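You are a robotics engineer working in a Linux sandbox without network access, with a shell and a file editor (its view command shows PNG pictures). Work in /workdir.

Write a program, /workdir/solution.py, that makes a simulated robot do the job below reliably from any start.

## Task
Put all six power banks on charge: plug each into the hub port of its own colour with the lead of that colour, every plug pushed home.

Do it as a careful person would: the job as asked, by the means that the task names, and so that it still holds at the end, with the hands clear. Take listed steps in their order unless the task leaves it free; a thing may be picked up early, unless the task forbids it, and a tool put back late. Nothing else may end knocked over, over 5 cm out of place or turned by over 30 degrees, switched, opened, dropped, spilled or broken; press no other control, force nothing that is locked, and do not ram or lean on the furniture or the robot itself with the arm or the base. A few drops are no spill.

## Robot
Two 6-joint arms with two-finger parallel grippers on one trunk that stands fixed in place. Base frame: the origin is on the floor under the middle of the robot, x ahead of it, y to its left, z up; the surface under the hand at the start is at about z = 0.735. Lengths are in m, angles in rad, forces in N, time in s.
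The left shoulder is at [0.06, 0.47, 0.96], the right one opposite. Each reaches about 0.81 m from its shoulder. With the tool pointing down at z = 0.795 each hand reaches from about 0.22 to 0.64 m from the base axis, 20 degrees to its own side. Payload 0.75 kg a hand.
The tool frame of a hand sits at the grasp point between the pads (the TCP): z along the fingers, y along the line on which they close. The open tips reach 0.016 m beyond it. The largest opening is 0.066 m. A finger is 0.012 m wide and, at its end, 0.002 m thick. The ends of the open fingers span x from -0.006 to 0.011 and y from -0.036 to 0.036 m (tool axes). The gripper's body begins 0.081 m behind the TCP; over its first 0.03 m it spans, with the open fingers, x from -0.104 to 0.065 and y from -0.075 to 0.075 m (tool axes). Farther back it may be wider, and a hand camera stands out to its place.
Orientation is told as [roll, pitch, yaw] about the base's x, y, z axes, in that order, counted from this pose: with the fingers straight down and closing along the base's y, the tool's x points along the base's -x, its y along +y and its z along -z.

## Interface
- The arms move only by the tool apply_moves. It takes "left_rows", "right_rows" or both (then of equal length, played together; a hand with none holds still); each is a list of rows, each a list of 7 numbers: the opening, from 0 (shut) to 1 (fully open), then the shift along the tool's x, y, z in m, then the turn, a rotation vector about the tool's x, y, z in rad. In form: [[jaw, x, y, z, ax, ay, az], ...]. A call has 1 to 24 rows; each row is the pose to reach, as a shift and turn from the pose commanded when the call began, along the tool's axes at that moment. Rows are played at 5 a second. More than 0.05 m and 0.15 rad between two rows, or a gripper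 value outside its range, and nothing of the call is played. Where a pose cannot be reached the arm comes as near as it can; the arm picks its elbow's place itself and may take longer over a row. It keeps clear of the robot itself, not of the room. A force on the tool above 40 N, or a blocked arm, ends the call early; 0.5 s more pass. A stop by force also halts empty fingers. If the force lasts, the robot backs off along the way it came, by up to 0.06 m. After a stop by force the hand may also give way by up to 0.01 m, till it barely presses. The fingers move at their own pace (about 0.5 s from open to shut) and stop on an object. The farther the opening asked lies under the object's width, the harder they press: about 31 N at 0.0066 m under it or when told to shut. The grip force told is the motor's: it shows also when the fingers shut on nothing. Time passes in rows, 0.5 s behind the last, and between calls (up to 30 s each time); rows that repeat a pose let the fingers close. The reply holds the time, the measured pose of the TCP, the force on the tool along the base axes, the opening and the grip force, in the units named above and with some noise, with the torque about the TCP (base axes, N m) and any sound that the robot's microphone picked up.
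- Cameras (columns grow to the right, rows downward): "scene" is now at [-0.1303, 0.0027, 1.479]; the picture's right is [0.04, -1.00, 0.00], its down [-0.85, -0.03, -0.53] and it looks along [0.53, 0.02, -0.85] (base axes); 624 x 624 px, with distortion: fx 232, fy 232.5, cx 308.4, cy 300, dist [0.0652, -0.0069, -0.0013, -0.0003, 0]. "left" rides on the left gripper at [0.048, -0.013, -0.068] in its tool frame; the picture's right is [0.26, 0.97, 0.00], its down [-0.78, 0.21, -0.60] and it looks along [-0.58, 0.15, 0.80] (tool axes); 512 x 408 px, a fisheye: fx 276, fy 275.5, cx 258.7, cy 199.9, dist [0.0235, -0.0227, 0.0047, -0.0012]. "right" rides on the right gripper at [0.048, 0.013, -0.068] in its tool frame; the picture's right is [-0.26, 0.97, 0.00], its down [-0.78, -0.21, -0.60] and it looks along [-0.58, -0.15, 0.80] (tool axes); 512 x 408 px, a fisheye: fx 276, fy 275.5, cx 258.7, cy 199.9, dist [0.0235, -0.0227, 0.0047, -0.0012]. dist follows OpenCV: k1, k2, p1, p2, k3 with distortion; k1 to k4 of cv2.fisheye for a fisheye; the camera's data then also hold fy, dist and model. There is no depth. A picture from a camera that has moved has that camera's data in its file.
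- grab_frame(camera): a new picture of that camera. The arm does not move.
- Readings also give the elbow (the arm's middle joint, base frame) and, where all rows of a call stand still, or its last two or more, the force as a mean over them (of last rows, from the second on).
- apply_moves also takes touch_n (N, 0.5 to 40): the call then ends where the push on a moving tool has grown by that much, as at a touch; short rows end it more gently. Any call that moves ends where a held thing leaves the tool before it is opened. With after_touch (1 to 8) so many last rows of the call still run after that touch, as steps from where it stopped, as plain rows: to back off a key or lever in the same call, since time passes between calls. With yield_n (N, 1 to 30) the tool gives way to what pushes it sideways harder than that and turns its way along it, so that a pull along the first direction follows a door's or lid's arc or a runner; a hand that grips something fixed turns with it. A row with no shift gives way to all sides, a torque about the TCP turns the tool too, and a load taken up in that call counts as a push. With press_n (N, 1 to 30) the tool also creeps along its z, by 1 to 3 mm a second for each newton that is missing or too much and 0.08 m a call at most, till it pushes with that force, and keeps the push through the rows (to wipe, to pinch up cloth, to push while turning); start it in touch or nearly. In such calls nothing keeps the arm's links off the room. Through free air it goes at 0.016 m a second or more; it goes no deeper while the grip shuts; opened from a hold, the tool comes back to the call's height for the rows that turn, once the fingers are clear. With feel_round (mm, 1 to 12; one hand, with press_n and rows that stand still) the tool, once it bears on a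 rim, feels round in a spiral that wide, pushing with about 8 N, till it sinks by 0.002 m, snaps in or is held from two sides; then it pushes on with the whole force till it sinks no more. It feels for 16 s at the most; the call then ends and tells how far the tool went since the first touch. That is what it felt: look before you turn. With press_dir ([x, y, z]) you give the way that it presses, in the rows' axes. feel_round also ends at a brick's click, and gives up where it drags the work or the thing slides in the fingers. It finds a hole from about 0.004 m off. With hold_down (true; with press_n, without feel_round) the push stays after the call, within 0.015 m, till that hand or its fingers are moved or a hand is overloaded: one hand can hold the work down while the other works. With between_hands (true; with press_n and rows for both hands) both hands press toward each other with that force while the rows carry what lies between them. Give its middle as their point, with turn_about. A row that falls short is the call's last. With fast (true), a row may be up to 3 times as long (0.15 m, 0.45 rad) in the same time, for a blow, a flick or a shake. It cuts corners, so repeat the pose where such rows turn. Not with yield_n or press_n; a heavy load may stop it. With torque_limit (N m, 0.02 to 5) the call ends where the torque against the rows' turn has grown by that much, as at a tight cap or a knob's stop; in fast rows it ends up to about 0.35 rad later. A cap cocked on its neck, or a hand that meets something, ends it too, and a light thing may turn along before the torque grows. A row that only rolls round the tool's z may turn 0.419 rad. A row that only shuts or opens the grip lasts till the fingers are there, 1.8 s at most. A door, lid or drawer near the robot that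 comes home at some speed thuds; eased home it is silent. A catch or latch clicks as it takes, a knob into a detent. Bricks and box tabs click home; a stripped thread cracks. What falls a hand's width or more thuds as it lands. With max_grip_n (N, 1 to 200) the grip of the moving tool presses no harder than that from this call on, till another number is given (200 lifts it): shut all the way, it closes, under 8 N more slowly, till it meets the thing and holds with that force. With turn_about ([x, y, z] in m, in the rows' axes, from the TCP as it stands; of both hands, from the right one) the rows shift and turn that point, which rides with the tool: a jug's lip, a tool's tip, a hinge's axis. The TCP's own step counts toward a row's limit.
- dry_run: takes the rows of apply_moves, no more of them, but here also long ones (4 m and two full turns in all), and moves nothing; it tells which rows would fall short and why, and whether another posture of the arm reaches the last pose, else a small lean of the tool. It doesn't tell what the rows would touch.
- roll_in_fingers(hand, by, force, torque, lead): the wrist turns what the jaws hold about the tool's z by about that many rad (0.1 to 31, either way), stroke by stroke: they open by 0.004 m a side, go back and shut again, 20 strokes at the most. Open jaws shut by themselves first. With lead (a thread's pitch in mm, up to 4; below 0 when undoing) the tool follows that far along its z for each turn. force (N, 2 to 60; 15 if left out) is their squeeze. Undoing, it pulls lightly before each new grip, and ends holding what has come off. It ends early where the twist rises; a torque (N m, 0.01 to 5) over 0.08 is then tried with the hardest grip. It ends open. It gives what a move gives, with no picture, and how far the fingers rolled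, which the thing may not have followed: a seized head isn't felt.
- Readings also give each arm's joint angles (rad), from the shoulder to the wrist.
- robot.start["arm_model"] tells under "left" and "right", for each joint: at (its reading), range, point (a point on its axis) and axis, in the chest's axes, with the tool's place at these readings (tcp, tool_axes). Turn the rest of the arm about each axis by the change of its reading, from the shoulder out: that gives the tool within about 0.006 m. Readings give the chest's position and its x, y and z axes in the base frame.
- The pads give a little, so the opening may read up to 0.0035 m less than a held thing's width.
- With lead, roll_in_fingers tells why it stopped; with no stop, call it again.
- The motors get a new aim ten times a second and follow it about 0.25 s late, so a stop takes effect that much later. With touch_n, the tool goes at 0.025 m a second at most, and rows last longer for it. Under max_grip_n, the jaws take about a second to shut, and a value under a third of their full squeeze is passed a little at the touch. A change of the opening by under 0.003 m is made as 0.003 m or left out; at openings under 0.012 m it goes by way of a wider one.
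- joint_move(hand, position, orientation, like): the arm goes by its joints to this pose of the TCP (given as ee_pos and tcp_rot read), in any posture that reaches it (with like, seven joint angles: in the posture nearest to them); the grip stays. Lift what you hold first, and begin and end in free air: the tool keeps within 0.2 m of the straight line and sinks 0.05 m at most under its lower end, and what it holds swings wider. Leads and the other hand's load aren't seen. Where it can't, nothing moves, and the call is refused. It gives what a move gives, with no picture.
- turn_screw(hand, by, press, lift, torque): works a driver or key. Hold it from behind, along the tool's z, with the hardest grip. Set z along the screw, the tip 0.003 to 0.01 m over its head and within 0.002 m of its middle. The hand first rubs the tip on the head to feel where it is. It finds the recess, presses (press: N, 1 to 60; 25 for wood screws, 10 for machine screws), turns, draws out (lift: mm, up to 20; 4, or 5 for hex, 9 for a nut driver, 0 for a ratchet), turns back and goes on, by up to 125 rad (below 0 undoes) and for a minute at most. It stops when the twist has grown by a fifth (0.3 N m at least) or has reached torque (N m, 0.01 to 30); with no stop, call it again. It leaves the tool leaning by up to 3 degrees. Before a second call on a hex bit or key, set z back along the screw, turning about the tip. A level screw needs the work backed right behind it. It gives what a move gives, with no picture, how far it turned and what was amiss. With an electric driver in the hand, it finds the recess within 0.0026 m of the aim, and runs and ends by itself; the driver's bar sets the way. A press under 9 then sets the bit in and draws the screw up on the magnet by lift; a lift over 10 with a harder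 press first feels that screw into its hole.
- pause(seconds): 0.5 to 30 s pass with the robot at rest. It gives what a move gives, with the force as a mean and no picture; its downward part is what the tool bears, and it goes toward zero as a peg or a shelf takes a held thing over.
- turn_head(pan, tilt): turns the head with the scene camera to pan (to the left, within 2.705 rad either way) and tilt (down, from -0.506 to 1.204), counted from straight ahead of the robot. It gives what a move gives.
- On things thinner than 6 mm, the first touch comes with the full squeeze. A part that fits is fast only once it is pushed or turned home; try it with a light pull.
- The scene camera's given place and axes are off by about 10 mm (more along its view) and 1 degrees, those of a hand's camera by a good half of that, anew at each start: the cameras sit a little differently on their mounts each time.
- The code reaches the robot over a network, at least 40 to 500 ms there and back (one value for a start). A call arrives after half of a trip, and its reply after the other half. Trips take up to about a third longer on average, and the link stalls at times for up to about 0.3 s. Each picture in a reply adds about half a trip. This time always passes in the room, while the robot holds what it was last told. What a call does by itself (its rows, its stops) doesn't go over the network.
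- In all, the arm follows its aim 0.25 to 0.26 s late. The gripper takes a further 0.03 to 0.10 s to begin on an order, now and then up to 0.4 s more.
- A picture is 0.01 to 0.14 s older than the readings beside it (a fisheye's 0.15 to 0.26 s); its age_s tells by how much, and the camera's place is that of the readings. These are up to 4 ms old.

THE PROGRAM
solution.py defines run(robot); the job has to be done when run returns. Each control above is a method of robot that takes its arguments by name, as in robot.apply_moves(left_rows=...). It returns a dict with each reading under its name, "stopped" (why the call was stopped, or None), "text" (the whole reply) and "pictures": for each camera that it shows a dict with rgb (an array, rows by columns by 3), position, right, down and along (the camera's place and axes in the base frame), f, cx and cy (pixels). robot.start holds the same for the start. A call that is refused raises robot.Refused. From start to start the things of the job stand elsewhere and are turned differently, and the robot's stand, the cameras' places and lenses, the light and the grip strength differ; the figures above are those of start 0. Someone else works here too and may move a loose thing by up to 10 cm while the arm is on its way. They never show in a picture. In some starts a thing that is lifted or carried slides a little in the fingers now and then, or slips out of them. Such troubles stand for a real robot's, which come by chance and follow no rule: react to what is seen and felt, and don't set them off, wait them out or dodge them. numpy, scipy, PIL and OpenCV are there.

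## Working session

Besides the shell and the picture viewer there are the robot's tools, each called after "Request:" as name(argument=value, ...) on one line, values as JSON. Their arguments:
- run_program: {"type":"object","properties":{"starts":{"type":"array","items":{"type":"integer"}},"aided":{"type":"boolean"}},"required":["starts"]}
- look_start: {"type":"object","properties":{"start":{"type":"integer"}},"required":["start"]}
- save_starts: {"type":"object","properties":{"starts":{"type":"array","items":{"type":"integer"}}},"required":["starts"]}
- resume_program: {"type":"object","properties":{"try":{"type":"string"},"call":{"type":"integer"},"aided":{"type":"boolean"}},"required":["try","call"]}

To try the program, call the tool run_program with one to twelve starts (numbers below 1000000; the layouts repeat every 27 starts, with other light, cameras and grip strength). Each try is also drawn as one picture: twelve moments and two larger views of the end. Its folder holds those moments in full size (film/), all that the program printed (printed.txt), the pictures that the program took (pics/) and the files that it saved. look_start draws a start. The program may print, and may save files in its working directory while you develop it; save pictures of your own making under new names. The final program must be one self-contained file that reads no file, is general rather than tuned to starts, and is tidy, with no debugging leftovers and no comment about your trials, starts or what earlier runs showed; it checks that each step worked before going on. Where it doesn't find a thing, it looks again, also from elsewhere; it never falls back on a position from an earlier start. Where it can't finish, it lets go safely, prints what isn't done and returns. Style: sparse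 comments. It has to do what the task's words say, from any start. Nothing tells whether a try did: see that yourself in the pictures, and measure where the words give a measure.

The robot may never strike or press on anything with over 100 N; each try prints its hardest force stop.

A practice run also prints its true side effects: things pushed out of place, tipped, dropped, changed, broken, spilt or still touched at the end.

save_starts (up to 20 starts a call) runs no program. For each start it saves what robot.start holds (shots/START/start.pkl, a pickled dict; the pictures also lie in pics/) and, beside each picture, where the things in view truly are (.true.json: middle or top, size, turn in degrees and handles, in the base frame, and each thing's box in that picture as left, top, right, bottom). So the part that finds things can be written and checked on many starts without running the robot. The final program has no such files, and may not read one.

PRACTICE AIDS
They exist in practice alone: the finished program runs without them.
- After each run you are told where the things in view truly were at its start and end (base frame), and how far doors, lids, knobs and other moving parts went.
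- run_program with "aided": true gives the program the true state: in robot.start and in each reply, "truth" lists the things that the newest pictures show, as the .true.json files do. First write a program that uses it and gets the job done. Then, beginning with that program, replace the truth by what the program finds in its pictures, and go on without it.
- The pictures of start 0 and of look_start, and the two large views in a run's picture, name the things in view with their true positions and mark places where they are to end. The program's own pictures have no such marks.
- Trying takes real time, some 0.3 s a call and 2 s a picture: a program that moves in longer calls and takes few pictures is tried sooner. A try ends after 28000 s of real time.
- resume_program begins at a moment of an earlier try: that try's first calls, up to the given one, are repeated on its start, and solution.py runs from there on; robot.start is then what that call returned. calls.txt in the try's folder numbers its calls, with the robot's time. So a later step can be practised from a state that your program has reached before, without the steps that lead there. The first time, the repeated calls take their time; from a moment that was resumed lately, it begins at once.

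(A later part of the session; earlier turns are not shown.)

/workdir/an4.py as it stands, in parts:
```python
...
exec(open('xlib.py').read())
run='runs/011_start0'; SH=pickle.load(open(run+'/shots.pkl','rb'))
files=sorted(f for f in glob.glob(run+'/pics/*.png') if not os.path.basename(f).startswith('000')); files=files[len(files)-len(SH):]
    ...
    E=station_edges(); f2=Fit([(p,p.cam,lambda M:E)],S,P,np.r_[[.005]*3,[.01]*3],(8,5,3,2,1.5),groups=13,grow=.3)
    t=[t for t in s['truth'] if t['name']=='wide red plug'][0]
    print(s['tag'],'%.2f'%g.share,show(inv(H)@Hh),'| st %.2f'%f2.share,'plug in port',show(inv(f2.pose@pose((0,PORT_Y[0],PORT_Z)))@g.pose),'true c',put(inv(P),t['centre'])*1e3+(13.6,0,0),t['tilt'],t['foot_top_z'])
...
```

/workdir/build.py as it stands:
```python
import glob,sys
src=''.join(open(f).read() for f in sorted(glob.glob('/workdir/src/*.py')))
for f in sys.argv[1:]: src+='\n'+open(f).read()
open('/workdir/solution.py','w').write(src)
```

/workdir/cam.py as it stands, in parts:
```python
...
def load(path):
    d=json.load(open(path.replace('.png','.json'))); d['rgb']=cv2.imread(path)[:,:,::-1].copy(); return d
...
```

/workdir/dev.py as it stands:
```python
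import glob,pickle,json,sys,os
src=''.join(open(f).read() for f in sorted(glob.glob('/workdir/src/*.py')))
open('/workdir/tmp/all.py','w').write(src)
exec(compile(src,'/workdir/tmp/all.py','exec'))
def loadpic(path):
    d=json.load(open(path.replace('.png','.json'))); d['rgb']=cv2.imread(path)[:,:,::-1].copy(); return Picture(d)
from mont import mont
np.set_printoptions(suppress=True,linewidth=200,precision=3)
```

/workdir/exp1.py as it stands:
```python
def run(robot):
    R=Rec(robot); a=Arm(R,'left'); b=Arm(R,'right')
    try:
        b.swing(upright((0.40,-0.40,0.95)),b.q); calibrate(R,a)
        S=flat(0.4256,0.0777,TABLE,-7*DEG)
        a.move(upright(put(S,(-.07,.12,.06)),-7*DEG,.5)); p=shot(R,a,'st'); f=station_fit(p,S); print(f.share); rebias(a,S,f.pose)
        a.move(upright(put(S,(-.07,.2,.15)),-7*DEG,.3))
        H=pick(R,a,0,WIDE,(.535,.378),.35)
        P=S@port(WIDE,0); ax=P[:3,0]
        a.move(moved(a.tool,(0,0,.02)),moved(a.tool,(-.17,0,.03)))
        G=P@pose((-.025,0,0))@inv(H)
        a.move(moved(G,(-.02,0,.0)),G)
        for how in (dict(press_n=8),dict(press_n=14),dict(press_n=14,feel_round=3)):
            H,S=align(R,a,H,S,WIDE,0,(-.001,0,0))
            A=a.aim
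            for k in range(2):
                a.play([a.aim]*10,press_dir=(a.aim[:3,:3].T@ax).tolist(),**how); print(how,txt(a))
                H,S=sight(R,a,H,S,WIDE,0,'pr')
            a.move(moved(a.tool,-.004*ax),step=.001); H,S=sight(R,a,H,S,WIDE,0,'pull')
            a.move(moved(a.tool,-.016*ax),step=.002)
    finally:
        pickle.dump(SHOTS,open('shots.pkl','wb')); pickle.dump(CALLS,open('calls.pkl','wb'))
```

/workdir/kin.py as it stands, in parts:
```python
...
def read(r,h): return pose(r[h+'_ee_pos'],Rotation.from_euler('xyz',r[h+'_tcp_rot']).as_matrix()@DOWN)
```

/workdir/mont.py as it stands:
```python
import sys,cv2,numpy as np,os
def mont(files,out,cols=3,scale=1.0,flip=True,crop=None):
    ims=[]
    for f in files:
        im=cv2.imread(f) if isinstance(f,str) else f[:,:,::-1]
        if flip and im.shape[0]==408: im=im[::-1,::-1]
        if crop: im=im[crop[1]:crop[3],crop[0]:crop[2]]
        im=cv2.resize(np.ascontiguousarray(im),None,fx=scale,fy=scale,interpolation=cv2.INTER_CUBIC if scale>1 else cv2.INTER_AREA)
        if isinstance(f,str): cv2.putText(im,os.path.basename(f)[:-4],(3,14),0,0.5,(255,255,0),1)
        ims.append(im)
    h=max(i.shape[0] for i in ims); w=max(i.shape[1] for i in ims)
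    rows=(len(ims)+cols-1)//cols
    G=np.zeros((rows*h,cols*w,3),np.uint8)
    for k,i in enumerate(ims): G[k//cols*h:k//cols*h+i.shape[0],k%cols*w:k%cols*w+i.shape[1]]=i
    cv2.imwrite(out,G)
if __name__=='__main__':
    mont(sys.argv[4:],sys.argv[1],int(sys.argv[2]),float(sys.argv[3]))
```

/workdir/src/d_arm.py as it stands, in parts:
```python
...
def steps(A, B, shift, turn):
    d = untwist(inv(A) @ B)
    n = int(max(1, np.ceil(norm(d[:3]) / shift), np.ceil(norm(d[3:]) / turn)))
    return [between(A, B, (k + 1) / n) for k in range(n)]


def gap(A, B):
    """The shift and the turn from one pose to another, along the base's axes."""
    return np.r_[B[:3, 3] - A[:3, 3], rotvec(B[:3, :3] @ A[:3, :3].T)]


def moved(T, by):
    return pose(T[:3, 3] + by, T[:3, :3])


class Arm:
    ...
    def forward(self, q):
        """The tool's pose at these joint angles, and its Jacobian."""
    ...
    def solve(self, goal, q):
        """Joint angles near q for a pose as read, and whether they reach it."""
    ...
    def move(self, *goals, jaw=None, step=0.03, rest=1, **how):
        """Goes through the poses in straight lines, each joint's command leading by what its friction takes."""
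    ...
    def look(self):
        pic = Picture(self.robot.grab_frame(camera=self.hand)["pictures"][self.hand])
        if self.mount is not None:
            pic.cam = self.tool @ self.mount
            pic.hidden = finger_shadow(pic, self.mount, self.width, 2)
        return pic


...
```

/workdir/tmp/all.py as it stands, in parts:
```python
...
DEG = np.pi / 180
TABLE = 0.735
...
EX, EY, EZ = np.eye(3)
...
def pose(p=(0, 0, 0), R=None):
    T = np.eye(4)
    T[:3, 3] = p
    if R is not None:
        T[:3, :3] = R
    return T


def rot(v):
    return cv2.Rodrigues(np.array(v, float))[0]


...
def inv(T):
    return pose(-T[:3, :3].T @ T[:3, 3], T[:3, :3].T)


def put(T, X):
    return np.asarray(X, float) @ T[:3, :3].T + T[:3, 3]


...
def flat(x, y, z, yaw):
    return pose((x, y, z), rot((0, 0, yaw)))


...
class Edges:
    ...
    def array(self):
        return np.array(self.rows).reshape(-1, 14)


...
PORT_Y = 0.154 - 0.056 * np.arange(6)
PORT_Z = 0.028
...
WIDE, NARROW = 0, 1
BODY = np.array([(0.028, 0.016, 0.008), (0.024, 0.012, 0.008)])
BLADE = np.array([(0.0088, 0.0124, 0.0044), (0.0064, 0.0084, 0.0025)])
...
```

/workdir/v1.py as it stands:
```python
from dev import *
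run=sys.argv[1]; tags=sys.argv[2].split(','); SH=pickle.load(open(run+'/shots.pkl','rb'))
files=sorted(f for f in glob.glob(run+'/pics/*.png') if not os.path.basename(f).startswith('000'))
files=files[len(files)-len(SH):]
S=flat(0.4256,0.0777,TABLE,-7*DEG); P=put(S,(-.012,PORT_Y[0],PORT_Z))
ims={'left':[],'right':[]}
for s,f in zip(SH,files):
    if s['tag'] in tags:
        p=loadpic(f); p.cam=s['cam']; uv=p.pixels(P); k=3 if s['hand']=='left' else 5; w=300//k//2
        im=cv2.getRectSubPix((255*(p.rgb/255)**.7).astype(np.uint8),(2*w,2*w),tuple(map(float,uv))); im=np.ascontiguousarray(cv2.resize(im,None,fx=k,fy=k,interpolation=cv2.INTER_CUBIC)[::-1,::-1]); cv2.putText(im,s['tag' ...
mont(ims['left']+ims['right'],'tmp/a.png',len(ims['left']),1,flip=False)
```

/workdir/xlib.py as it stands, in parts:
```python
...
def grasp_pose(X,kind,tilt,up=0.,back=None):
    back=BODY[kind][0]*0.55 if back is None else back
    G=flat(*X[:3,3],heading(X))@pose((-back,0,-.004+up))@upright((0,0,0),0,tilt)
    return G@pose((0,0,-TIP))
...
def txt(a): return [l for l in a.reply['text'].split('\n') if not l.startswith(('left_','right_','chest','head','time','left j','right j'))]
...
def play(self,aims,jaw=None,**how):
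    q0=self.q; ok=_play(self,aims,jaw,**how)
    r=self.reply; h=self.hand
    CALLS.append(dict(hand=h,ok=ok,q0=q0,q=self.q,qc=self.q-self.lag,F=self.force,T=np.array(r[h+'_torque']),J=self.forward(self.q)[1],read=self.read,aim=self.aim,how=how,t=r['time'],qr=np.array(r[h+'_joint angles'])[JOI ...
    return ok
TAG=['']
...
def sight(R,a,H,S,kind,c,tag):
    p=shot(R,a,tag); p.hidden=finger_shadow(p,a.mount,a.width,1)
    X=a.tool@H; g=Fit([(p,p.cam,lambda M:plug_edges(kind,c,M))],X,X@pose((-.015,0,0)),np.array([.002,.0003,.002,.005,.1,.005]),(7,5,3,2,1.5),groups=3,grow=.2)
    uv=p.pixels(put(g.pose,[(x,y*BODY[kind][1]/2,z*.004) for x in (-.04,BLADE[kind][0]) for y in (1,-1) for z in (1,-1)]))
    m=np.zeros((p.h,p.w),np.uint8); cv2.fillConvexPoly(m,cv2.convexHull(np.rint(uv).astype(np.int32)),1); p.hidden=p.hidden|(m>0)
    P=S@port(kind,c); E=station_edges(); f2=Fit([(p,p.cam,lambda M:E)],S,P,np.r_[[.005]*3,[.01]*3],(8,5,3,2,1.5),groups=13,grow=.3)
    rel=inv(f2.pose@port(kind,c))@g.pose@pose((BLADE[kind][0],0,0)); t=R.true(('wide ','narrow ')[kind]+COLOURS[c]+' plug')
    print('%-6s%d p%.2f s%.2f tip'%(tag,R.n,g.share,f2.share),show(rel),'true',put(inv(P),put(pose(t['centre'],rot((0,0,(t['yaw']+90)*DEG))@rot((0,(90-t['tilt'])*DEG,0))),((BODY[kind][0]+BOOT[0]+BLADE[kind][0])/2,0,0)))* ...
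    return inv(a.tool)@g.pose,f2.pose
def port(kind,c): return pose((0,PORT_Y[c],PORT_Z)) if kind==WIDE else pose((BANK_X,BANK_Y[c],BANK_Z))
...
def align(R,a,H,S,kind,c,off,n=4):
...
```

```bash
cd /workdir; head -14 runs/016_start0/printed.txt | cut -c1-200; python3 v1.py runs/016_start0 al3,pr,pull; python3 - <<'E'
import cv2,numpy as np
im=cv2.imread('/workdir/tmp/a.png'); n=im.shape[1]//300; im=im[:300]
h=(n+1)//2; out=np.zeros((600,h*300,3),np.uint8); out[:300]=im[:,:h*300]; out[300:,:(n-h)*300]=im[:,h*300:]; cv2.imwrite('/workdir/tmp/a.png',out)
E
```

```text
mount left [ 46.8  -8.5 -68.9] [-31.7 -23.9  72.5] 0.9811320754716981
1.0
bias [ 0.3 -3.8 -0.9] [ 4.3 -1.6 -5.8]
far score 1.00 share 0.99 [557.  382.1 737.6] [-0.5 -1.7 15.9] spread [ 1.3  0.2  2.3 27.9 29.6  6.4]
mid score 1.00 share 1.00 [552.5 382.4 738.9] [ 0.5 -0.8 16.4] spread [ 0.8  0.1  1.1 19.7 17.7  3.9]
near score 1.00 share 1.00 [551.6 382.3 739.3] [ 0.4 -0.9 16.4] spread [ 0.8  0.1  0.8 18.5 12.2  3.9]
down [ 0.3 -0.1 -0.4] [-0.1 -0.   0.4] [-7.9  2.5  8.4]
open 0.972972972972973 [-14.8   0.4  19.8] [  -0.6 -160.7    0.8]
width 0.0148 30.8
shut 0.9772727272727273 [-14.4  -0.1  17.2] [   0.8 -162.6    2.7]
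al0   25 p0.85 s1.00 tip [-24.2  -0.   -1.2] [-0.4 -3.1 -0.6] true [-22.6   1.2   0.2] 93 F [-7.2  4.5  3.3]
al1   27 p0.98 s1.00 tip [-5.8  1.4  2.1] [0.2 0.7 0.3] true [-8.3  2.   0.3] 90 F [-7.4  5.2  2.4]
al2   29 p0.87 s1.00 tip [-1.8 -1.3 -0.8] [-0.2  0.7 -0.4] true [-5.2  0.2 -2.1] 91 F [-7.7  4.9  2.9]
al3   31 p0.82 s1.00 tip [-1.5 -0.6  0. ] [ 0.2  0.2 -0.2] true [-5.   0.7 -1.3] 91 F [-11.    5.    6.6]
```

View /workdir/tmp/a.png

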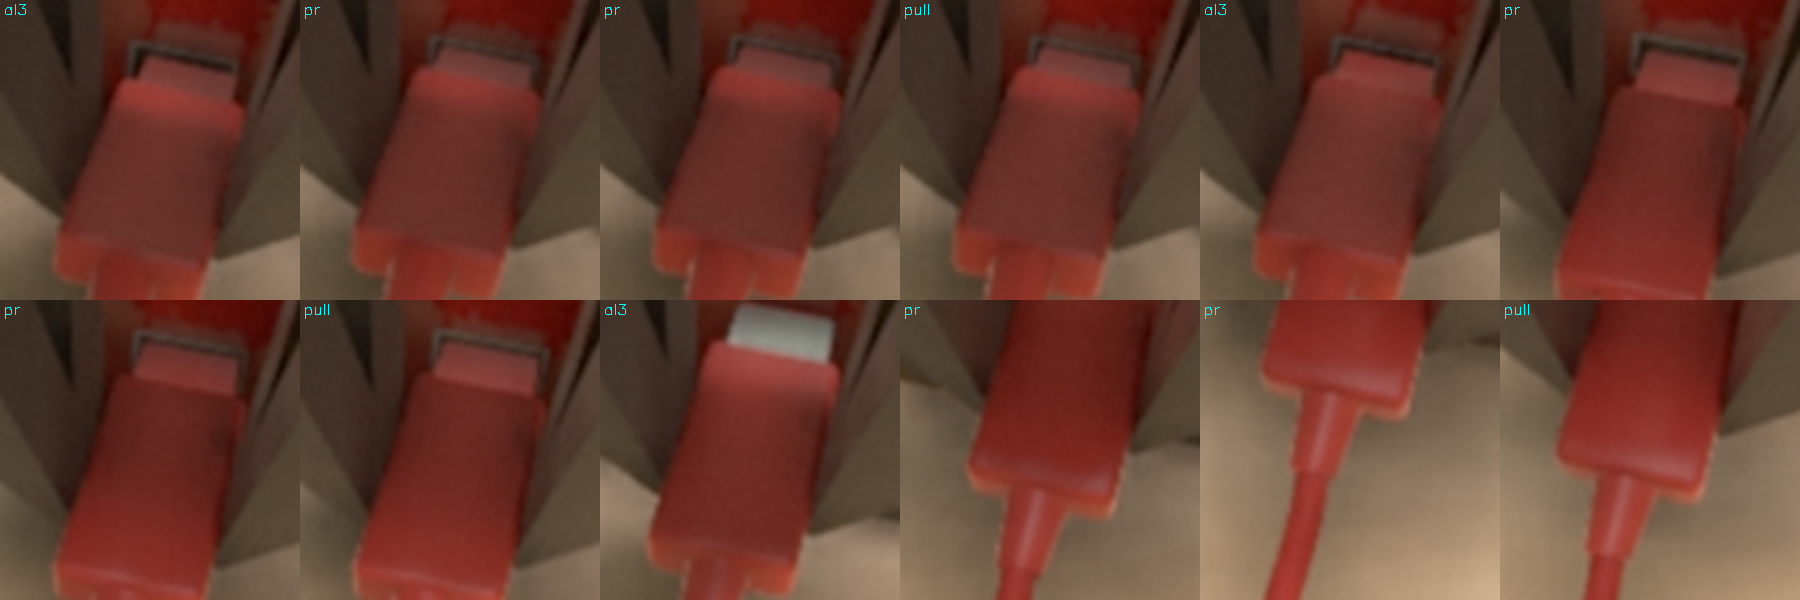

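```bash
cd /workdir; cat > an6.py <<'E'
from dev import *
exec(open('xlib.py').read())
run=sys.argv[1]; SH=pickle.load(open(run+'/shots.pkl','rb'))
S=flat(0.4256,0.0777,TABLE,-7*DEG); P=S@pose((0,PORT_Y[0],PORT_Z))
for s in SH[5:]:
    t=[t for t in s['truth'] if t['name']=='wide red plug'][0]; X=pose(t['centre'],rot((0,0,(t['yaw']+90)*DEG))@rot((0,(90-t['tilt'])*DEG,0)))
    print(s['tag'],s['n'],'tip',put(inv(P)@X,(.0224,0,0))*1e3,t['tilt'],t['yaw']+97,'fingertip',put(inv(P)@s['tool'],(0,0,.016))*1e3,'grip pt',put(inv(P)@X,(-.002,0,0))*1e3,[ (t['name'],t['centre']) for t in s['truth'] if 'bank' in t['name'] or 'hub' in t['name']][:1])
E
python3 an6.py runs/016_start0
```

```text
shut 22 tip [ 92.1 162.7 -21.8] 93 22.0 fingertip [ 73.9 153.9 -25.5] grip pt [ 69.5 153.5 -23.1] []
al0 25 tip [-22.6   1.2   0.2] 93 -2.0 fingertip [-43.2  -0.2  -2.7] grip pt [-46.9   2.1  -1.1] []
al1 27 tip [-3.4  1.9  2. ] 90 -1.0 fingertip [-22.9  -0.2  -0. ] grip pt [-27.8   2.4   2. ] []
al2 29 tip [ 0.9 -1.  -1.6] 91 -2.0 fingertip [-18.5  -2.6  -3.4] grip pt [-23.5  -0.1  -2. ] []
al3 31 tip [ 0.9 -0.6 -0.6] 91 -1.0 fingertip [-18.6  -2.1  -2.7] grip pt [-23.5  -0.1  -1. ] []
pr 34 tip [ 2.7  0.7 -0.2] 92 -1.0 fingertip [-16.3  -1.3  -3.2] grip pt [-21.6   1.1  -1.1] []
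pr 36 tip [ 3.7  1.2 -0.2] 92 0.0 fingertip [-16.2  -1.4  -3.2] grip pt [-20.6   1.2  -1.1] []
pull 38 tip [ 3.7  1.2 -0.2] 92 0.0 fingertip [-16.3  -1.4  -3.2] grip pt [-20.6   1.2  -1.1] []
al0 40 tip [-10.7   3.4  -3.8] 93 0.0 fingertip [-30.2   1.9  -7.3] grip pt [-35.    3.4  -5.1] []
al1 42 tip [-4.1 -1.2  8.4] 91 -1.0 fingertip [-23.5  -3.    6.3] grip pt [-28.5  -0.7   8. ] []
al2 44 tip [ 0.8  0.4 -0.6] 91 -1.0 fingertip [-18.7  -1.7  -2.2] grip pt [-23.6   0.9  -1. ] []
al3 46 tip [0.8 0.4 0. ] 90 -1.0 fingertip [-19.   -1.9  -1.6] grip pt [-23.6   0.9   0. ] []
pr 48 tip [ 1.7 -0.4 -0.9] 98 -1.0 fingertip [-16.9  -2.   -6.9] grip pt [-22.5  -0.   -4.3] []
pr 50 tip [ 3.4  0.8 -0.1] 100 -1.0 fingertip [-14.9  -1.6  -7.3] grip pt [-20.6   1.2  -4.3] []
pull 52 tip [3.3 1.2 0.3] 101 0.0 fingertip [-14.8  -1.6  -7.4] grip pt [-20.6   1.2  -4.4] []
al0 54 tip [-1.8  1.2  1.7] 102 -1.0 fingertip [-20.7  -0.4  -5.9] grip pt [-25.7   1.6  -3.4] []
al1 56 tip [-4.9 -2.5 17.5] 107 -2.0 fingertip [-22.4  -3.8   8.2] grip pt [-28.3  -1.7  10.4] []
al2 58 tip [-2.1  0.2  9.2] 106 -1.0 fingertip [-19.9  -1.8  -0.2] grip pt [-25.5   0.6   2.4] []
al3 60 tip [-1.1  0.3 10.2] 106 -1.0 fingertip [-18.9  -1.    0.9] grip pt [-24.5   0.7   3.4] []
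pr 63 tip [ 9.5  0.3 15.7] 110 -2.0 fingertip [-7.3 -1.   4.1] grip pt [-13.5   1.1   7.3] []
pr 65 tip [21.1  3.4 18.7] 110 -3.0 fingertip [4.3 2.1 7.1] grip pt [-1.8  4.6 10.3] []
pull 67 tip [11.2  2.2 16.7] 110 -3.0 fingertip [-5.9  0.4  5.3] grip pt [-11.7   3.4   8.3] []
```

```bash
cd /workdir; python3 - <<'E'
s=open('xlib.py').read()
s=s.replace("'true',put(inv(P),put(pose(t['centre']","'true',put(inv(S0[0]@port(kind,c)),put(pose(t['centre']")
s+='''
S0=[flat(0.4256,0.0777,TABLE,-7*DEG)]
KQ=np.array([250,330,300,60,150,20.])
def push(R,a,H,kind,ax,forces,look=None,lead=.001,gain=.7):
    tip=H@pose((BLADE[kind][0],0,0)); G0=a.read; q0=a.q; lag0=a.lag.copy(); J=a.forward(a.q)[1]
    arm=(a.read@tip)[:3,3]-a.read[:3,3]; tau=J.T@np.r_[ax,np.cross(arm,ax)]
    pad=lambda T:put(T,(0,0,.013)); fix=np.zeros(3); TAG[0]='p'
    for F in forces:
        d=pad(a.read)-pad(G0); s=d@ax; fix-=gain*(d-s*ax)
        q=a.solve(moved(G0,ax*(s+lead)+fix),a.q)[0]
        aim=a.forward(q-lag0+tau*F/KQ)[0]
        a.play(steps(a.aim,aim,.002,1)+[aim]*2); d=pad(a.read)-pad(G0)
        print('F',F,'depth %.1f'%(d@ax*1e3),'side %.1f up %.1f'%(d@np.cross(EZ,ax)*1e3,d[2]*1e3),'rot',gap(G0,a.read)[3:]/DEG,'fix',fix*1e3,'F',a.force,txt(a))
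        if look: look()
    TAG[0]=''
'''
open('xlib.py','w').write(s)
s=open('exp1.py').read()
a=s.index("        for how in"); b=s.index("    finally")
s=s[:a]+'''        H,S=align(R,a,H,S,WIDE,0,(-.0005,0,0),5)
        push(R,a,H,WIDE,ax,(2,4,6,8,10,12,14,16,18,20),lambda:sight(R,a,H,S,WIDE,0,'pr'))
        a.move(moved(a.tool,-.003*ax),step=.001); sight(R,a,H,S,WIDE,0,'pull')
'''+s[b:]
s=s.replace("(.535,.378),.35)","(.535,.378),.45)")
open('exp1.py','w').write(s)
s=open('xlib.py').read()
s=s.replace("back=BODY[kind][0]*0.55","back=BODY[kind][0]*0.7")
open('xlib.py','w').write(s)
E
python3 build.py xlib.py exp1.py
```

```text
(no output)
```

Request:
run_program(starts=[0], aided=true)

```text
start 0: the program ran to its end; ended at 61 s after 58 calls; force stops 0; side effects: lead red a is still touched; picture: runs/017_start0/film.png
truly, at the start (base frame, m): short red lead middle [0.46, 0.337, 0.737]; wide red plug middle [0.535, 0.378, 0.739], turned -75.0 degrees; narrow red plug middle [0.546, 0.34, 0.739], turned -75.0 degrees; short yellow lead middle [0.275, 0.21, 0.737]; wide yellow plug middle [0.348, 0.255, 0.739], turned -71.0 degrees; narrow yellow plug middle [0.361, 0.217, 0.739], turned -71.0 degrees; short green lead middle [0.428, 0.53, 0.737]; wide green plug middle [0.512, 0.513, 0.739], turned -115.0 degrees; narrow green plug middle [0.495, 0.477, 0.739], turned -115.0 degrees; short blue lead middle [0.455, -0.352, 0.738]; wide blue plug middle [0.515, -0.29, 0.74], turned -57.0 degrees; narrow blue plug middle [0.536, -0.324, 0.739], turned -59.0 degrees; short pink lead middle [0.508, -0.287, 0.737]; wide pink plug middle [0.591, -0.269, 0.739], turned -92.0 degrees; narrow pink plug middle [0.591, -0.309, 0.739],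 turned -91.0 degrees; short white lead middle [0.353, -0.184, 0.737]
truly, at the end (base frame, m): short red lead middle [0.343, 0.246, 0.748]; wide red plug middle [0.433, 0.233, 0.762], turned -98.0 degrees; narrow red plug middle [0.386, 0.309, 0.739], turned -37.0 degrees; short yellow lead middle [0.281, 0.207, 0.737]; wide yellow plug middle [0.362, 0.239, 0.739], turned -75.0 degrees; narrow yellow plug middle [0.361, 0.217, 0.739], turned -71.0 degrees; short green lead middle [0.428, 0.53, 0.737]; wide green plug middle [0.512, 0.513, 0.739], turned -115.0 degrees; narrow green plug middle [0.495, 0.477, 0.739], turned -115.0 degrees; short blue lead middle [0.455, -0.352, 0.738]; wide blue plug middle [0.515, -0.29, 0.74], turned -57.0 degrees; narrow blue plug middle [0.536, -0.324, 0.739], turned -59.0 degrees; short pink lead middle [0.508, -0.287, 0.737]; wide pink plug middle [0.591, -0.269, 0.739], turned -92.0 degrees; narrow pink plug middle [0.591, -0.309, 0.739], turned -91.0 degrees; short white lead middle [0.353, -0.184, 0.737]
p [-4.3 -0.6 -0.2] [ 0.2 -0.5  0.1] true [-3.2  0.3  0.4] 91 F [-6.8  4.7  2.2]
al2   31 p0.78 s1.00 tip [-0.5  0.6 -0.8] [0.2 0.4 0.2] true [0.6 1.8 0. ] 90 F [-6.8  5.   4.7]
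al3   33 p0.86 s1.00 tip [-2.8 -0.5  0.9] [-0.3  0.6  0.2] true [-1.1 -0.4  1.4] 91 F [-6.3  4.8  2.2]
al4   35 p0.84 s1.00 tip [-0.7 -0.9 -0.3] [ 0.   0.4 -0.3] true [ 1.9 -0.1 -0.6] 91 F [-8.9  6.   5.8]
F 2 depth 1.1 side -0.6 up 0.1 rot [0.1 0.3 0. ] fix [0. 0. 0.] F [-11.2   6.5   5.5] []
pr    38 p0.66 s1.00 tip [ 0.  -0.  -0.4] [0.3 1.3 0.2] true [ 2.9  0.1 -0.6] 91 F [-11.2   6.5   5.5]
F 4 depth 1.8 side -0.3 up -0.1 rot [0.2 0.2 0.1] fix [ 0.1  0.4 -0. ] F [-12.7   6.5   7.2] []
pr    40 p0.65 s1.00 tip [ 1.3 -0.1 -1. ] [0.3 1.6 0.1] true [ 3.7  1.2 -0.2] 92 F [-12.7   6.5   7.2]
F 6 depth 2.0 side -0.2 up 0.1 rot [ 0.3  0.3 -0.2] fix [0.1 0.7 0. ] F [-15.1   8.1   5.6] []
pr    42 p0.65 s1.00 tip [ 1.2 -0.  -1. ] [ 0.4  1.8 -0.1] true [ 3.7  1.2 -0.6] 91 F [-15.1   8.1   5.6]
F 8 depth 3.5 side -0.3 up -0.2 rot [-0.   0.1  0.4] fix [ 0.1  0.8 -0. ] F [-11.9   5.3   4.9] []
pr    44 p0.81 s1.00 tip [ 2.8 -0.1  0.2] [ 0.1 -0.7  0.3] true [ 4.8  0.3 -0.2] 92 F [-11.9   5.3   4.9]
F 10 depth 3.7 side -0.2 up -0.1 rot [0.1 0.1 0. ] fix [0.1 1.1 0.1] F [-13.    5.1   5.5] []
pr    46 p0.81 s1.00 tip [ 2.9 -0.   0.3] [ 0.2 -0.6 -0. ] true [ 4.8  0.3 -0.2] 92 F [-13.    5.1   5.5]
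F 12 depth 3.9 side -0.2 up -0.0 rot [ 0.1  0.2 -0.1] fix [0.2 1.2 0.2] F [-18.9   9.7   4.5] []
pr    48 p0.62 s1.00 tip [ 3.1 -0.   0.4] [ 0.3 -0.8 -0.1] true [ 5.9  0.4 -0.6] 91 F [-18.9   9.7   4.5]
F 14 depth 4.2 side -0.2 up -0.0 rot [ 0.2  0.2 -0.1] fix [0.2 1.4 0.2] F [-17.5   8.7   4.4] []
pr    50 p0.62 s1.00 tip [3.6 0.1 0.7] [ 0.4 -1.7 -0.2] true [ 5.8  0.4 -0.2] 92 F [-17.5   8.7   4.4]
F 16 depth 4.6 side -0.2 up 0.1 rot [ 0.1  0.3 -0.2] fix [0.2 1.5 0.2] F [-20.3  10.    4.8] []
pr    52 p0.74 s1.00 tip [4.1 0.1 0.7] [ 0.3 -2.3 -0.2] true [ 5.9  0.4 -0.6] 91 F [-20.3  10.    4.8]
F 18 depth 7.1 side 0.0 up 0.3 rot [ 0.1  0.1 -0.5] fix [0.2 1.6 0.2] F [-16.1   7.7  -0.8] []
pr    54 p0.59 s1.00 tip [6.2 0.  0.5] [ 0.2 -1.  -0.6] true [ 8.8  0.4 -0.2] 92 F [-16.1   7.7  -0.8]
F 20 depth 9.0 side 0.1 up 0.0 rot [ 0.  -0.1 -0.4] fix [ 0.2  1.6 -0. ] F [-20.3  10.3   0.7] ['heard: snap']
pr    56 p0.59 s1.00 tip [ 8.3 -0.1  0.4] [ 0.2 -1.1 -0.4] true [10.8  0.7 -0.2] 92 F [-20.3  10.3   0.7]
pull  58 p0.62 s1.00 tip [ 8.2 -0.   0.5] [-0.1 -1.3 -0.5] true [10.8  0.7 -0.2] 92 F [ 9.1 -6.1 -5.5]
```

```bash
cd /workdir; ls; wc -l src/*.py xlib.py exp1.py; cat src/a_base.py src/b_fit.py src/b_hand.py
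```

```text
an1.py
an2.py
an3.py
an4.py
an5.py
an6.py
ba0.py
ba1.py
ba2.py
ba3.py
ba4.py
build.py
cam.py
colstat.py
dev.py
exp1.py
exp2.py
fing0.py
fing1.py
fing2.py
kin.py
lib0.py
mont.py
pics
runs
shots
solution.py
src
start0
t_f.py
t_pl.py
t_st.py
tmp
v1.py
xlib.py
  157 src/a_base.py
  114 src/b_fit.py
   63 src/b_hand.py
   71 src/c_station.py
   99 src/c_tplug.py
  156 src/d_arm.py
  115 xlib.py
   17 exp1.py
  792 total
"""Puts six power banks on charge: each lead's wide plug into the hub, its narrow plug into the bank."""
import cv2
import numpy as np
from scipy.ndimage import gaussian_filter1d, map_coordinates
from scipy.spatial.transform import Rotation

MM = 0.001
DEG = np.pi / 180
TABLE = 0.735
COLOURS = ("red", "yellow", "green", "blue", "pink", "white")
WHITE = 5
DOWN = np.diag([-1.0, 1.0, -1.0])
EX, EY, EZ = np.eye(3)


# ---------------------------------------------------------------- geometry

def pose(p=(0, 0, 0), R=None):
    T = np.eye(4)
    T[:3, 3] = p
    if R is not None:
        T[:3, :3] = R
    return T


def rot(v):
    return cv2.Rodrigues(np.array(v, float))[0]


def rotvec(R):
    return Rotation.from_matrix(R[:3, :3]).as_rotvec()


def inv(T):
    return pose(-T[:3, :3].T @ T[:3, 3], T[:3, :3].T)


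def put(T, X):
    return np.asarray(X, float) @ T[:3, :3].T + T[:3, 3]


def twist(x):
    return pose(x[:3], rot(x[3:6]))


def untwist(T):
    return np.r_[T[:3, 3], rotvec(T)]


def flat(x, y, z, yaw):
    return pose((x, y, z), rot((0, 0, yaw)))


def heading(T):
    return np.arctan2(T[1, 0], T[0, 0])


def wrap(a):
    return (a + np.pi) % (2 * np.pi) - np.pi


def norm(v):
    return float(np.linalg.norm(v))


def ramp(v, lo, hi):
    return np.clip((v - lo) / (hi - lo), 0, 1)


# ---------------------------------------------------------------- pictures

class Picture:
    def __init__(self, data):
        self.rgb = np.asarray(data["rgb"]).astype(np.float32)
        self.h, self.w = self.rgb.shape[:2]
        self.f = np.array([data["f"], data.get("fy", data["f"])])
        self.c = np.array([data["cx"], data["cy"]])
        self.k = np.r_[np.asarray(data.get("dist", ()), float), np.zeros(5)][:5]
        self.fisheye = data.get("model") == "fisheye"
        u, _, v = np.linalg.svd(np.array([data["right"], data["down"], data["along"]], float).T)
        self.told = pose(data["position"], u @ v)
        self.cam = self.told
        self.hidden = np.zeros((self.h, self.w), bool)
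        self._maps = None

    def project(self, X):
        """Pixels of points given in the camera's axes."""
        k = self.k
        if self.fisheye:
            r = np.hypot(X[..., 0], X[..., 1]) + 1e-12
            t = np.arctan2(r, X[..., 2])
            s = np.minimum(t * t, 2.0)
            xy = X[..., :2] * (t * (1 + s * (k[0] + s * (k[1] + s * (k[2] + s * k[3])))) / r)[..., None]
        else:
            z = np.maximum(X[..., 2], 1e-3)
            a, b = X[..., 0] / z, X[..., 1] / z
            s = np.minimum(a * a + b * b, 5.0)
            g = 1 + s * (k[0] + s * (k[1] + s * k[4]))
            xy = np.stack([a * g + 2 * k[2] * a * b + k[3] * (s + 2 * a * a),
                           b * g + k[2] * (s + 2 * b * b) + 2 * k[3] * a * b], -1)
        return xy * self.f + self.c

    def rays(self, uv):
        """Directions in the base frame that the pixels of a fisheye look along."""
        xy = (np.asarray(uv, float) - self.c) / self.f
        r = np.linalg.norm(xy, axis=-1, keepdims=True) + 1e-12
        t, k = r, self.k
        for _ in range(5):
            s = t * t
            t = r / (1 + s * (k[0] + s * (k[1] + s * (k[2] + s * k[3]))))
        return np.concatenate([xy / r * np.sin(t), np.cos(t)], -1) @ self.cam[:3, :3].T

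    def pixels(self, X):
        return self.project(put(inv(self.cam), X))

    def inside(self, uv, margin=2):
        ok = (uv > margin).all(-1) & (uv[..., 0] < self.w - 1 - margin) & (uv[..., 1] < self.h - 1 - margin)
        if self.fisheye:
            ok &= np.linalg.norm(uv - self.c, axis=-1) < 0.555 * self.w - margin
        return ok

    def lookup(self, image, uv):
        u = np.clip(np.rint(uv[..., 0]).astype(int), 0, self.w - 1)
        v = np.clip(np.rint(uv[..., 1]).astype(int), 0, self.h - 1)
        return image[..., v, u]

    def sees(self, uv, margin=2):
        return self.inside(uv, margin) & ~self.lookup(self.hidden, uv)

    @property
    def maps(self):
        """How much each pixel looks like each colour, judged against the table's wood."""
        if self._maps is None:
            rgb = cv2.GaussianBlur(self.rgb, (0, 0), 0.7)
            log = np.log(rgb + 8)
            a, b = log[..., 0] - log[..., 1], log[..., 2] - log[..., 1]
            wood = (a > 0.02) & (a < 0.3) & (b < -0.08) & (b > -0.4) & (rgb[..., 1] > 110)
            if wood.sum() > 200:
                wood &= rgb[..., 1] >= np.percentile(rgb[..., 1][wood], 40)
                a0, b0, blue = np.median(a[wood]), np.median(b[wood]), np.median(rgb[..., 2][wood])
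            else:
                a0, b0, blue = 0.14, -0.21, 150.0
            a, b = a - a0, b - b0
            hue, strength = np.degrees(np.arctan2(b, a)), np.hypot(a, b)
            lit = ramp(rgb.max(-1), 35, 55)
            maps = [ramp(abs((hue - mid + 180) % 360 - 180), half + 8, half) * ramp(strength, lo, 1.6 * lo) * lit
                    for mid, half, lo in ((3, 14, 0.3), (-90, 20, 0.28), (-155, 20, 0.25), (123, 17, 0.36), (48, 18, 0.2))]
            maps.append(ramp(b, -0.45 * b0, -0.75 * b0) * ramp(strength, 0.5, 0.4) * ramp(a, 0.08, 0.02)
                        * ramp(rgb[..., 2], 0.7 * blue, 0.95 * blue))
            self._maps = np.array(maps, np.float32)
        return self._maps

    def from_above(self, image, xs, ys, z):
        """The image as it falls on a level plane; rows follow x and columns y."""
        X, Y = np.meshgrid(xs, ys, indexing="ij")
        uv = self.pixels(np.stack([X, Y, np.full_like(X, z)], -1)).astype(np.float32)
        return cv2.remap(image, uv[..., 0], uv[..., 1], cv2.INTER_LINEAR), self.sees(uv)


# ---------------------------------------------------------------- fitting models to pictures

class Edges:
    """Points on a model's edges: place, way along, way out, and the colour mix that drops outward (zero: any)."""

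    def __init__(self):
        self.rows = []

    def add(self, a, b, count, out, tint=(0, 0, 0), group=0, part=0):
        a, b = np.asarray(a, float), np.asarray(b, float)
        along = (b - a) / norm(b - a)
        for t in (np.arange(count) + 0.5) / count:
            self.rows.append(np.r_[a + t * (b - a), along, out, tint, group, part])

    def array(self):
        return np.array(self.rows).reshape(-1, 14)


def find_edges(pic, uv, normal, tint, reach):
    s = np.arange(-reach - 2, reach + 2.01, 0.5)
    q = (uv[:, None] + s[None, :, None] * normal[:, None]).astype(np.float32)
    slope = -2 * gaussian_filter1d(cv2.remap(pic.rgb, q[..., 0], q[..., 1], cv2.INTER_CUBIC), 1.3, axis=1, order=1, mode="nearest")
    f = np.where(tint.any(1)[:, None], (slope * tint[:, None]).sum(-1), np.linalg.norm(slope, axis=-1) / 1.5)
    a, b, c = f[:, 3:-5], f[:, 4:-4], f[:, 5:-3]
    rank = np.where((b >= a) & (b > c), np.maximum(b, 0) ** 0.7 * np.exp(-0.6 * (s[4:-4] / reach) ** 2), 0)
    i, k = np.arange(len(uv)), rank.argmax(1)
    a, b, c = a[i, k], b[i, k], c[i, k]
    found = rank[i, k] > 0
    return s[k + 4] + found * 0.25 * (a - c) / np.minimum(a - 2 * b + c, -1e-6), found * ramp(b, 2.0, 8.0)


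class Fit:
    """Moves a model from the pose X, by a twist about `pivot` with the spread `sigma`, till its edges lie on the pictures'.

    views: (picture, camera pose, function giving the visible edges for the model's pose in the camera).
    slack: (part, direction, spread) for parts that may shift by themselves.  Each group of edges may grow a little.
    """

    def __init__(self, views, X, pivot, sigma, reaches, start=None, slack=(), groups=0, grow=0.3):
        n = 6 + len(slack)
        sigma = np.r_[sigma, [s[2] for s in slack], [grow] * groups]
        x = np.zeros(len(sigma))
        if start is not None:
            x[:6] = untwist(inv(pivot) @ start @ inv(X) @ pivot)
        placed = lambda x: pivot @ twist(x) @ inv(pivot) @ X
        self.cov, self.share, self.count = np.diag(sigma ** 2), 0.0, 0
        self.good, self.used = np.zeros(0, bool), np.zeros((0, 14))
        for reach in reaches:
            J, r, w, used = [], [], [], []
            for pic, cam, edges_of in views:
                M = inv(cam) @ placed(x)
                E = edges_of(M)
                ways = np.array([np.outer(E[:, 13] == part, way) for part, way, _ in slack]).reshape(len(slack), len(E), 3)
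                P = put(M, E[:, :3] + np.tensordot(x[6:n], ways, 1))
                seen = pic.sees(pic.project(P), 3)
                if not seen.any():
                    continue
                E, P, ways = E[seen], P[seen], ways[:, seen]
                uv = pic.project(P)
                D = np.stack([(pic.project(P + 1e-5 * e) - uv) / 1e-5 for e in np.eye(3)], -1)
                t = np.einsum("nij,nj->ni", D, E[:, 3:6] @ M[:3, :3].T)
                normal = t[:, ::-1] * (1, -1) / np.linalg.norm(t, axis=1, keepdims=True)
                g = np.einsum("ni,nij->nj", normal, D)
                side = np.where((g * (E[:, 6:9] @ M[:3, :3].T)).sum(1) < 0, -1.0, 1.0)[:, None]
                normal, g = normal * side, g * side
                grown = E[:, 12:13] == np.arange(1, groups + 1)
                shift, weight = find_edges(pic, uv + normal * (grown @ x[n:])[:, None], normal, E[:, 9:12], reach)
                F = inv(cam) @ pivot
                arm = P - put(F, x[:3])
                J.append(np.hstack([g @ F[:3, :3], np.cross(arm, g) @ F[:3, :3], np.einsum("knj,nj->nk", ways, g @ M[:3, :3]), grown]))
                r.append(shift), w.append(weight), used.append(E)
            if not J:
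                break
            J, r, w, self.used = np.vstack(J), np.concatenate(r), np.concatenate(w), np.vstack(used)
            step, scale = np.zeros(len(x)), max(0.3 * reach, 0.4)
            for k in range(8):
                W = w / (1 + ((r - J @ step) / (scale * (1 + 3 * 0.4 ** k))) ** 2) ** 2 / (1.5 * scale) ** 2
                H = J.T @ (W[:, None] * J) + np.diag(sigma ** -2.0)
                step = np.linalg.solve(H, J.T @ (W * r) - x / sigma ** 2)
            x = x + step
            self.left = r - J @ step
            self.good = (abs(self.left) < 0.8) & (w > 0.3)
            self.cov, self.count, self.share = np.linalg.inv(H), int(self.good.sum()), float(self.good.mean())
        self.x, self.pose, self.spread = x, placed(x), np.sqrt(np.diag(self.cov))
        self.slack = x[6:n]


def twists(x):
    T = np.tile(np.eye(4), (len(x), 1, 1))
    T[:, :3, :3], T[:, :3, 3] = Rotation.from_rotvec(x[:, 3:]).as_matrix(), x[:, :3]
    return T


def search(score, X, pivot, sigma, stages, tries=1200):
    """The pose near X that scores best: a seeded random search that narrows in stages."""
    rng = np.random.default_rng(1)
    x = rng.normal(size=(4 * tries, 6)) * sigma
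    x[0] = 0
    for k, stage in enumerate(stages):
        T = pivot @ twists(x) @ (inv(pivot) @ X)
        value = score(T, stage) - 0.002 * ((x / sigma) ** 2).sum(1)
        top = np.argsort(-value)[:tries // 20]
        best = T[top[0]], value[top[0]]
        elite = x[top]
        jitter = (elite[rng.integers(len(top), size=tries)] - elite[rng.integers(len(top), size=tries)]) * rng.uniform(0, 0.7, (tries, 1))
        x = elite[(len(top) * rng.random(tries) ** 2).astype(int)] + jitter + rng.normal(size=(tries, 6)) * sigma * 0.2 * 0.7 ** k
        x[:len(top)] = elite
    return best


def put_all(T, X):
    return np.einsum("kij,nj->kni", T[:, :3, :3], X, optimize=True) + T[:, None, :3, 3]


# ---------------------------------------------------------------- the fingers as their own camera sees them

TIP = 0.016


def finger_corner(width, side, which, z):
    """A point at height z on a long edge of a finger, in the tool's axes."""
    d = TIP - z
    x = -0.0049 - 0.36 * d if which.startswith("front") else 0.0049 + 0.2 * d
    out = 0.0017 + 0.443 * d if which.endswith("out") else 0.1 * d
    return np.array([x, side * (width / 2 + out), z])


def finger_edges(width, M):
    E, dark = Edges(), (-0.33, -0.33, -0.33)
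    for side in (1, -1):
        at = lambda which, z: finger_corner(width, side, which, z)
        if side * inv(M)[1, 3] < width / 2 - 0.003:
            E.add(at("front", 0.014), at("front", -0.035), 25, -EX, dark, 1)
            E.add(at("front", TIP) + 0.0015 * EX, at("back", TIP) - 0.0015 * EX, 8, EZ, dark, 1)
        E.add(at("back out", 0.014), at("back out", -0.022), 20, (1, side, 0), dark, 1)
    return E.array()


def finger_shadow(pic, mount, width, grow):
    """The pixels that the fingers cover."""
    mask = np.zeros((pic.h, pic.w), np.uint8)
    profile = ((-0.02, -0.026), (0.013, -0.026), (0.02, -0.033), (0.024, -0.042), (0.023, -0.05), (0.016, -0.06), (-0.033, -0.062))
    for side in (1, -1):
        blade = [finger_corner(width, side, w, z) for w in ("front", "back", "back out", "front out") for z in (TIP, -0.03)]
        root = [(x, side * (width / 2 + out), z) for x, z in profile for out in (0.1 * (TIP - z), 0.028)]
        for corners in (np.array(blade), np.array(root)):
            t = np.linspace(0, 1, 9)[:, None, None, None]
            P = put(inv(mount), (corners[:, None] * t + corners[None] * (1 - t)).reshape(-1, 3))
            outline = cv2.convexHull(np.rint(8 * pic.project(P[P[:, 2] > 0.002])).astype(np.int32))
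            cv2.fillConvexPoly(mask, outline, 1, shift=3)
    return cv2.dilate(mask, cv2.getStructuringElement(cv2.MORPH_ELLIPSE, (2 * grow + 1,) * 2)) > 0


def fit_mount(shots, told):
    """The camera's true pose in the tool's axes, from pictures of the fingers at several openings."""
    probes = []
    for pic, width in shots:
        dark = ramp(pic.rgb.max(-1), 110, 80).astype(np.float32)
        within, beside = [], []
        for side in (1, -1):
            for z in (0.014, 0.01, 0.005, 0, -0.008, -0.016, -0.024):
                f, b, c = (finger_corner(width, side, w, z) for w in ("front", "back", "back out"))
                within += [f + 0.001 * EX, b, 0.9 * c + 0.1 * b]
                beside += [f - (0.002, side * 0.002, 0), c + (0.002, side * 0.003, 0)]
            beside += [(x, side * width / 2, 0.0205) for x in (-0.005, 0, 0.005)]
        probes.append((pic, {k: cv2.GaussianBlur(dark, (0, 0), k) for k in (8, 4, 2)}, np.array(within), np.array(beside)))

    def score(T, k):
        return sum(pic.lookup(dark[k], pic.project(put_all(T, a))).mean(1) - pic.lookup(dark[k], pic.project(put_all(T, b))).mean(1)
                   for pic, dark, a, b in probes)

    sigma = np.r_[[0.009] * 3, [0.011] * 3]
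    rough, _ = search(score, inv(told), pose(), sigma, (8, 8, 4, 4, 2, 2), 600)
    views = [(pic, pose(), lambda M, w=width: finger_edges(w, M)) for pic, width in shots]
    return Fit(views, inv(told), pose(), sigma, (8, 5, 3, 2, 1.5), start=rough, groups=1, grow=0.2)
```

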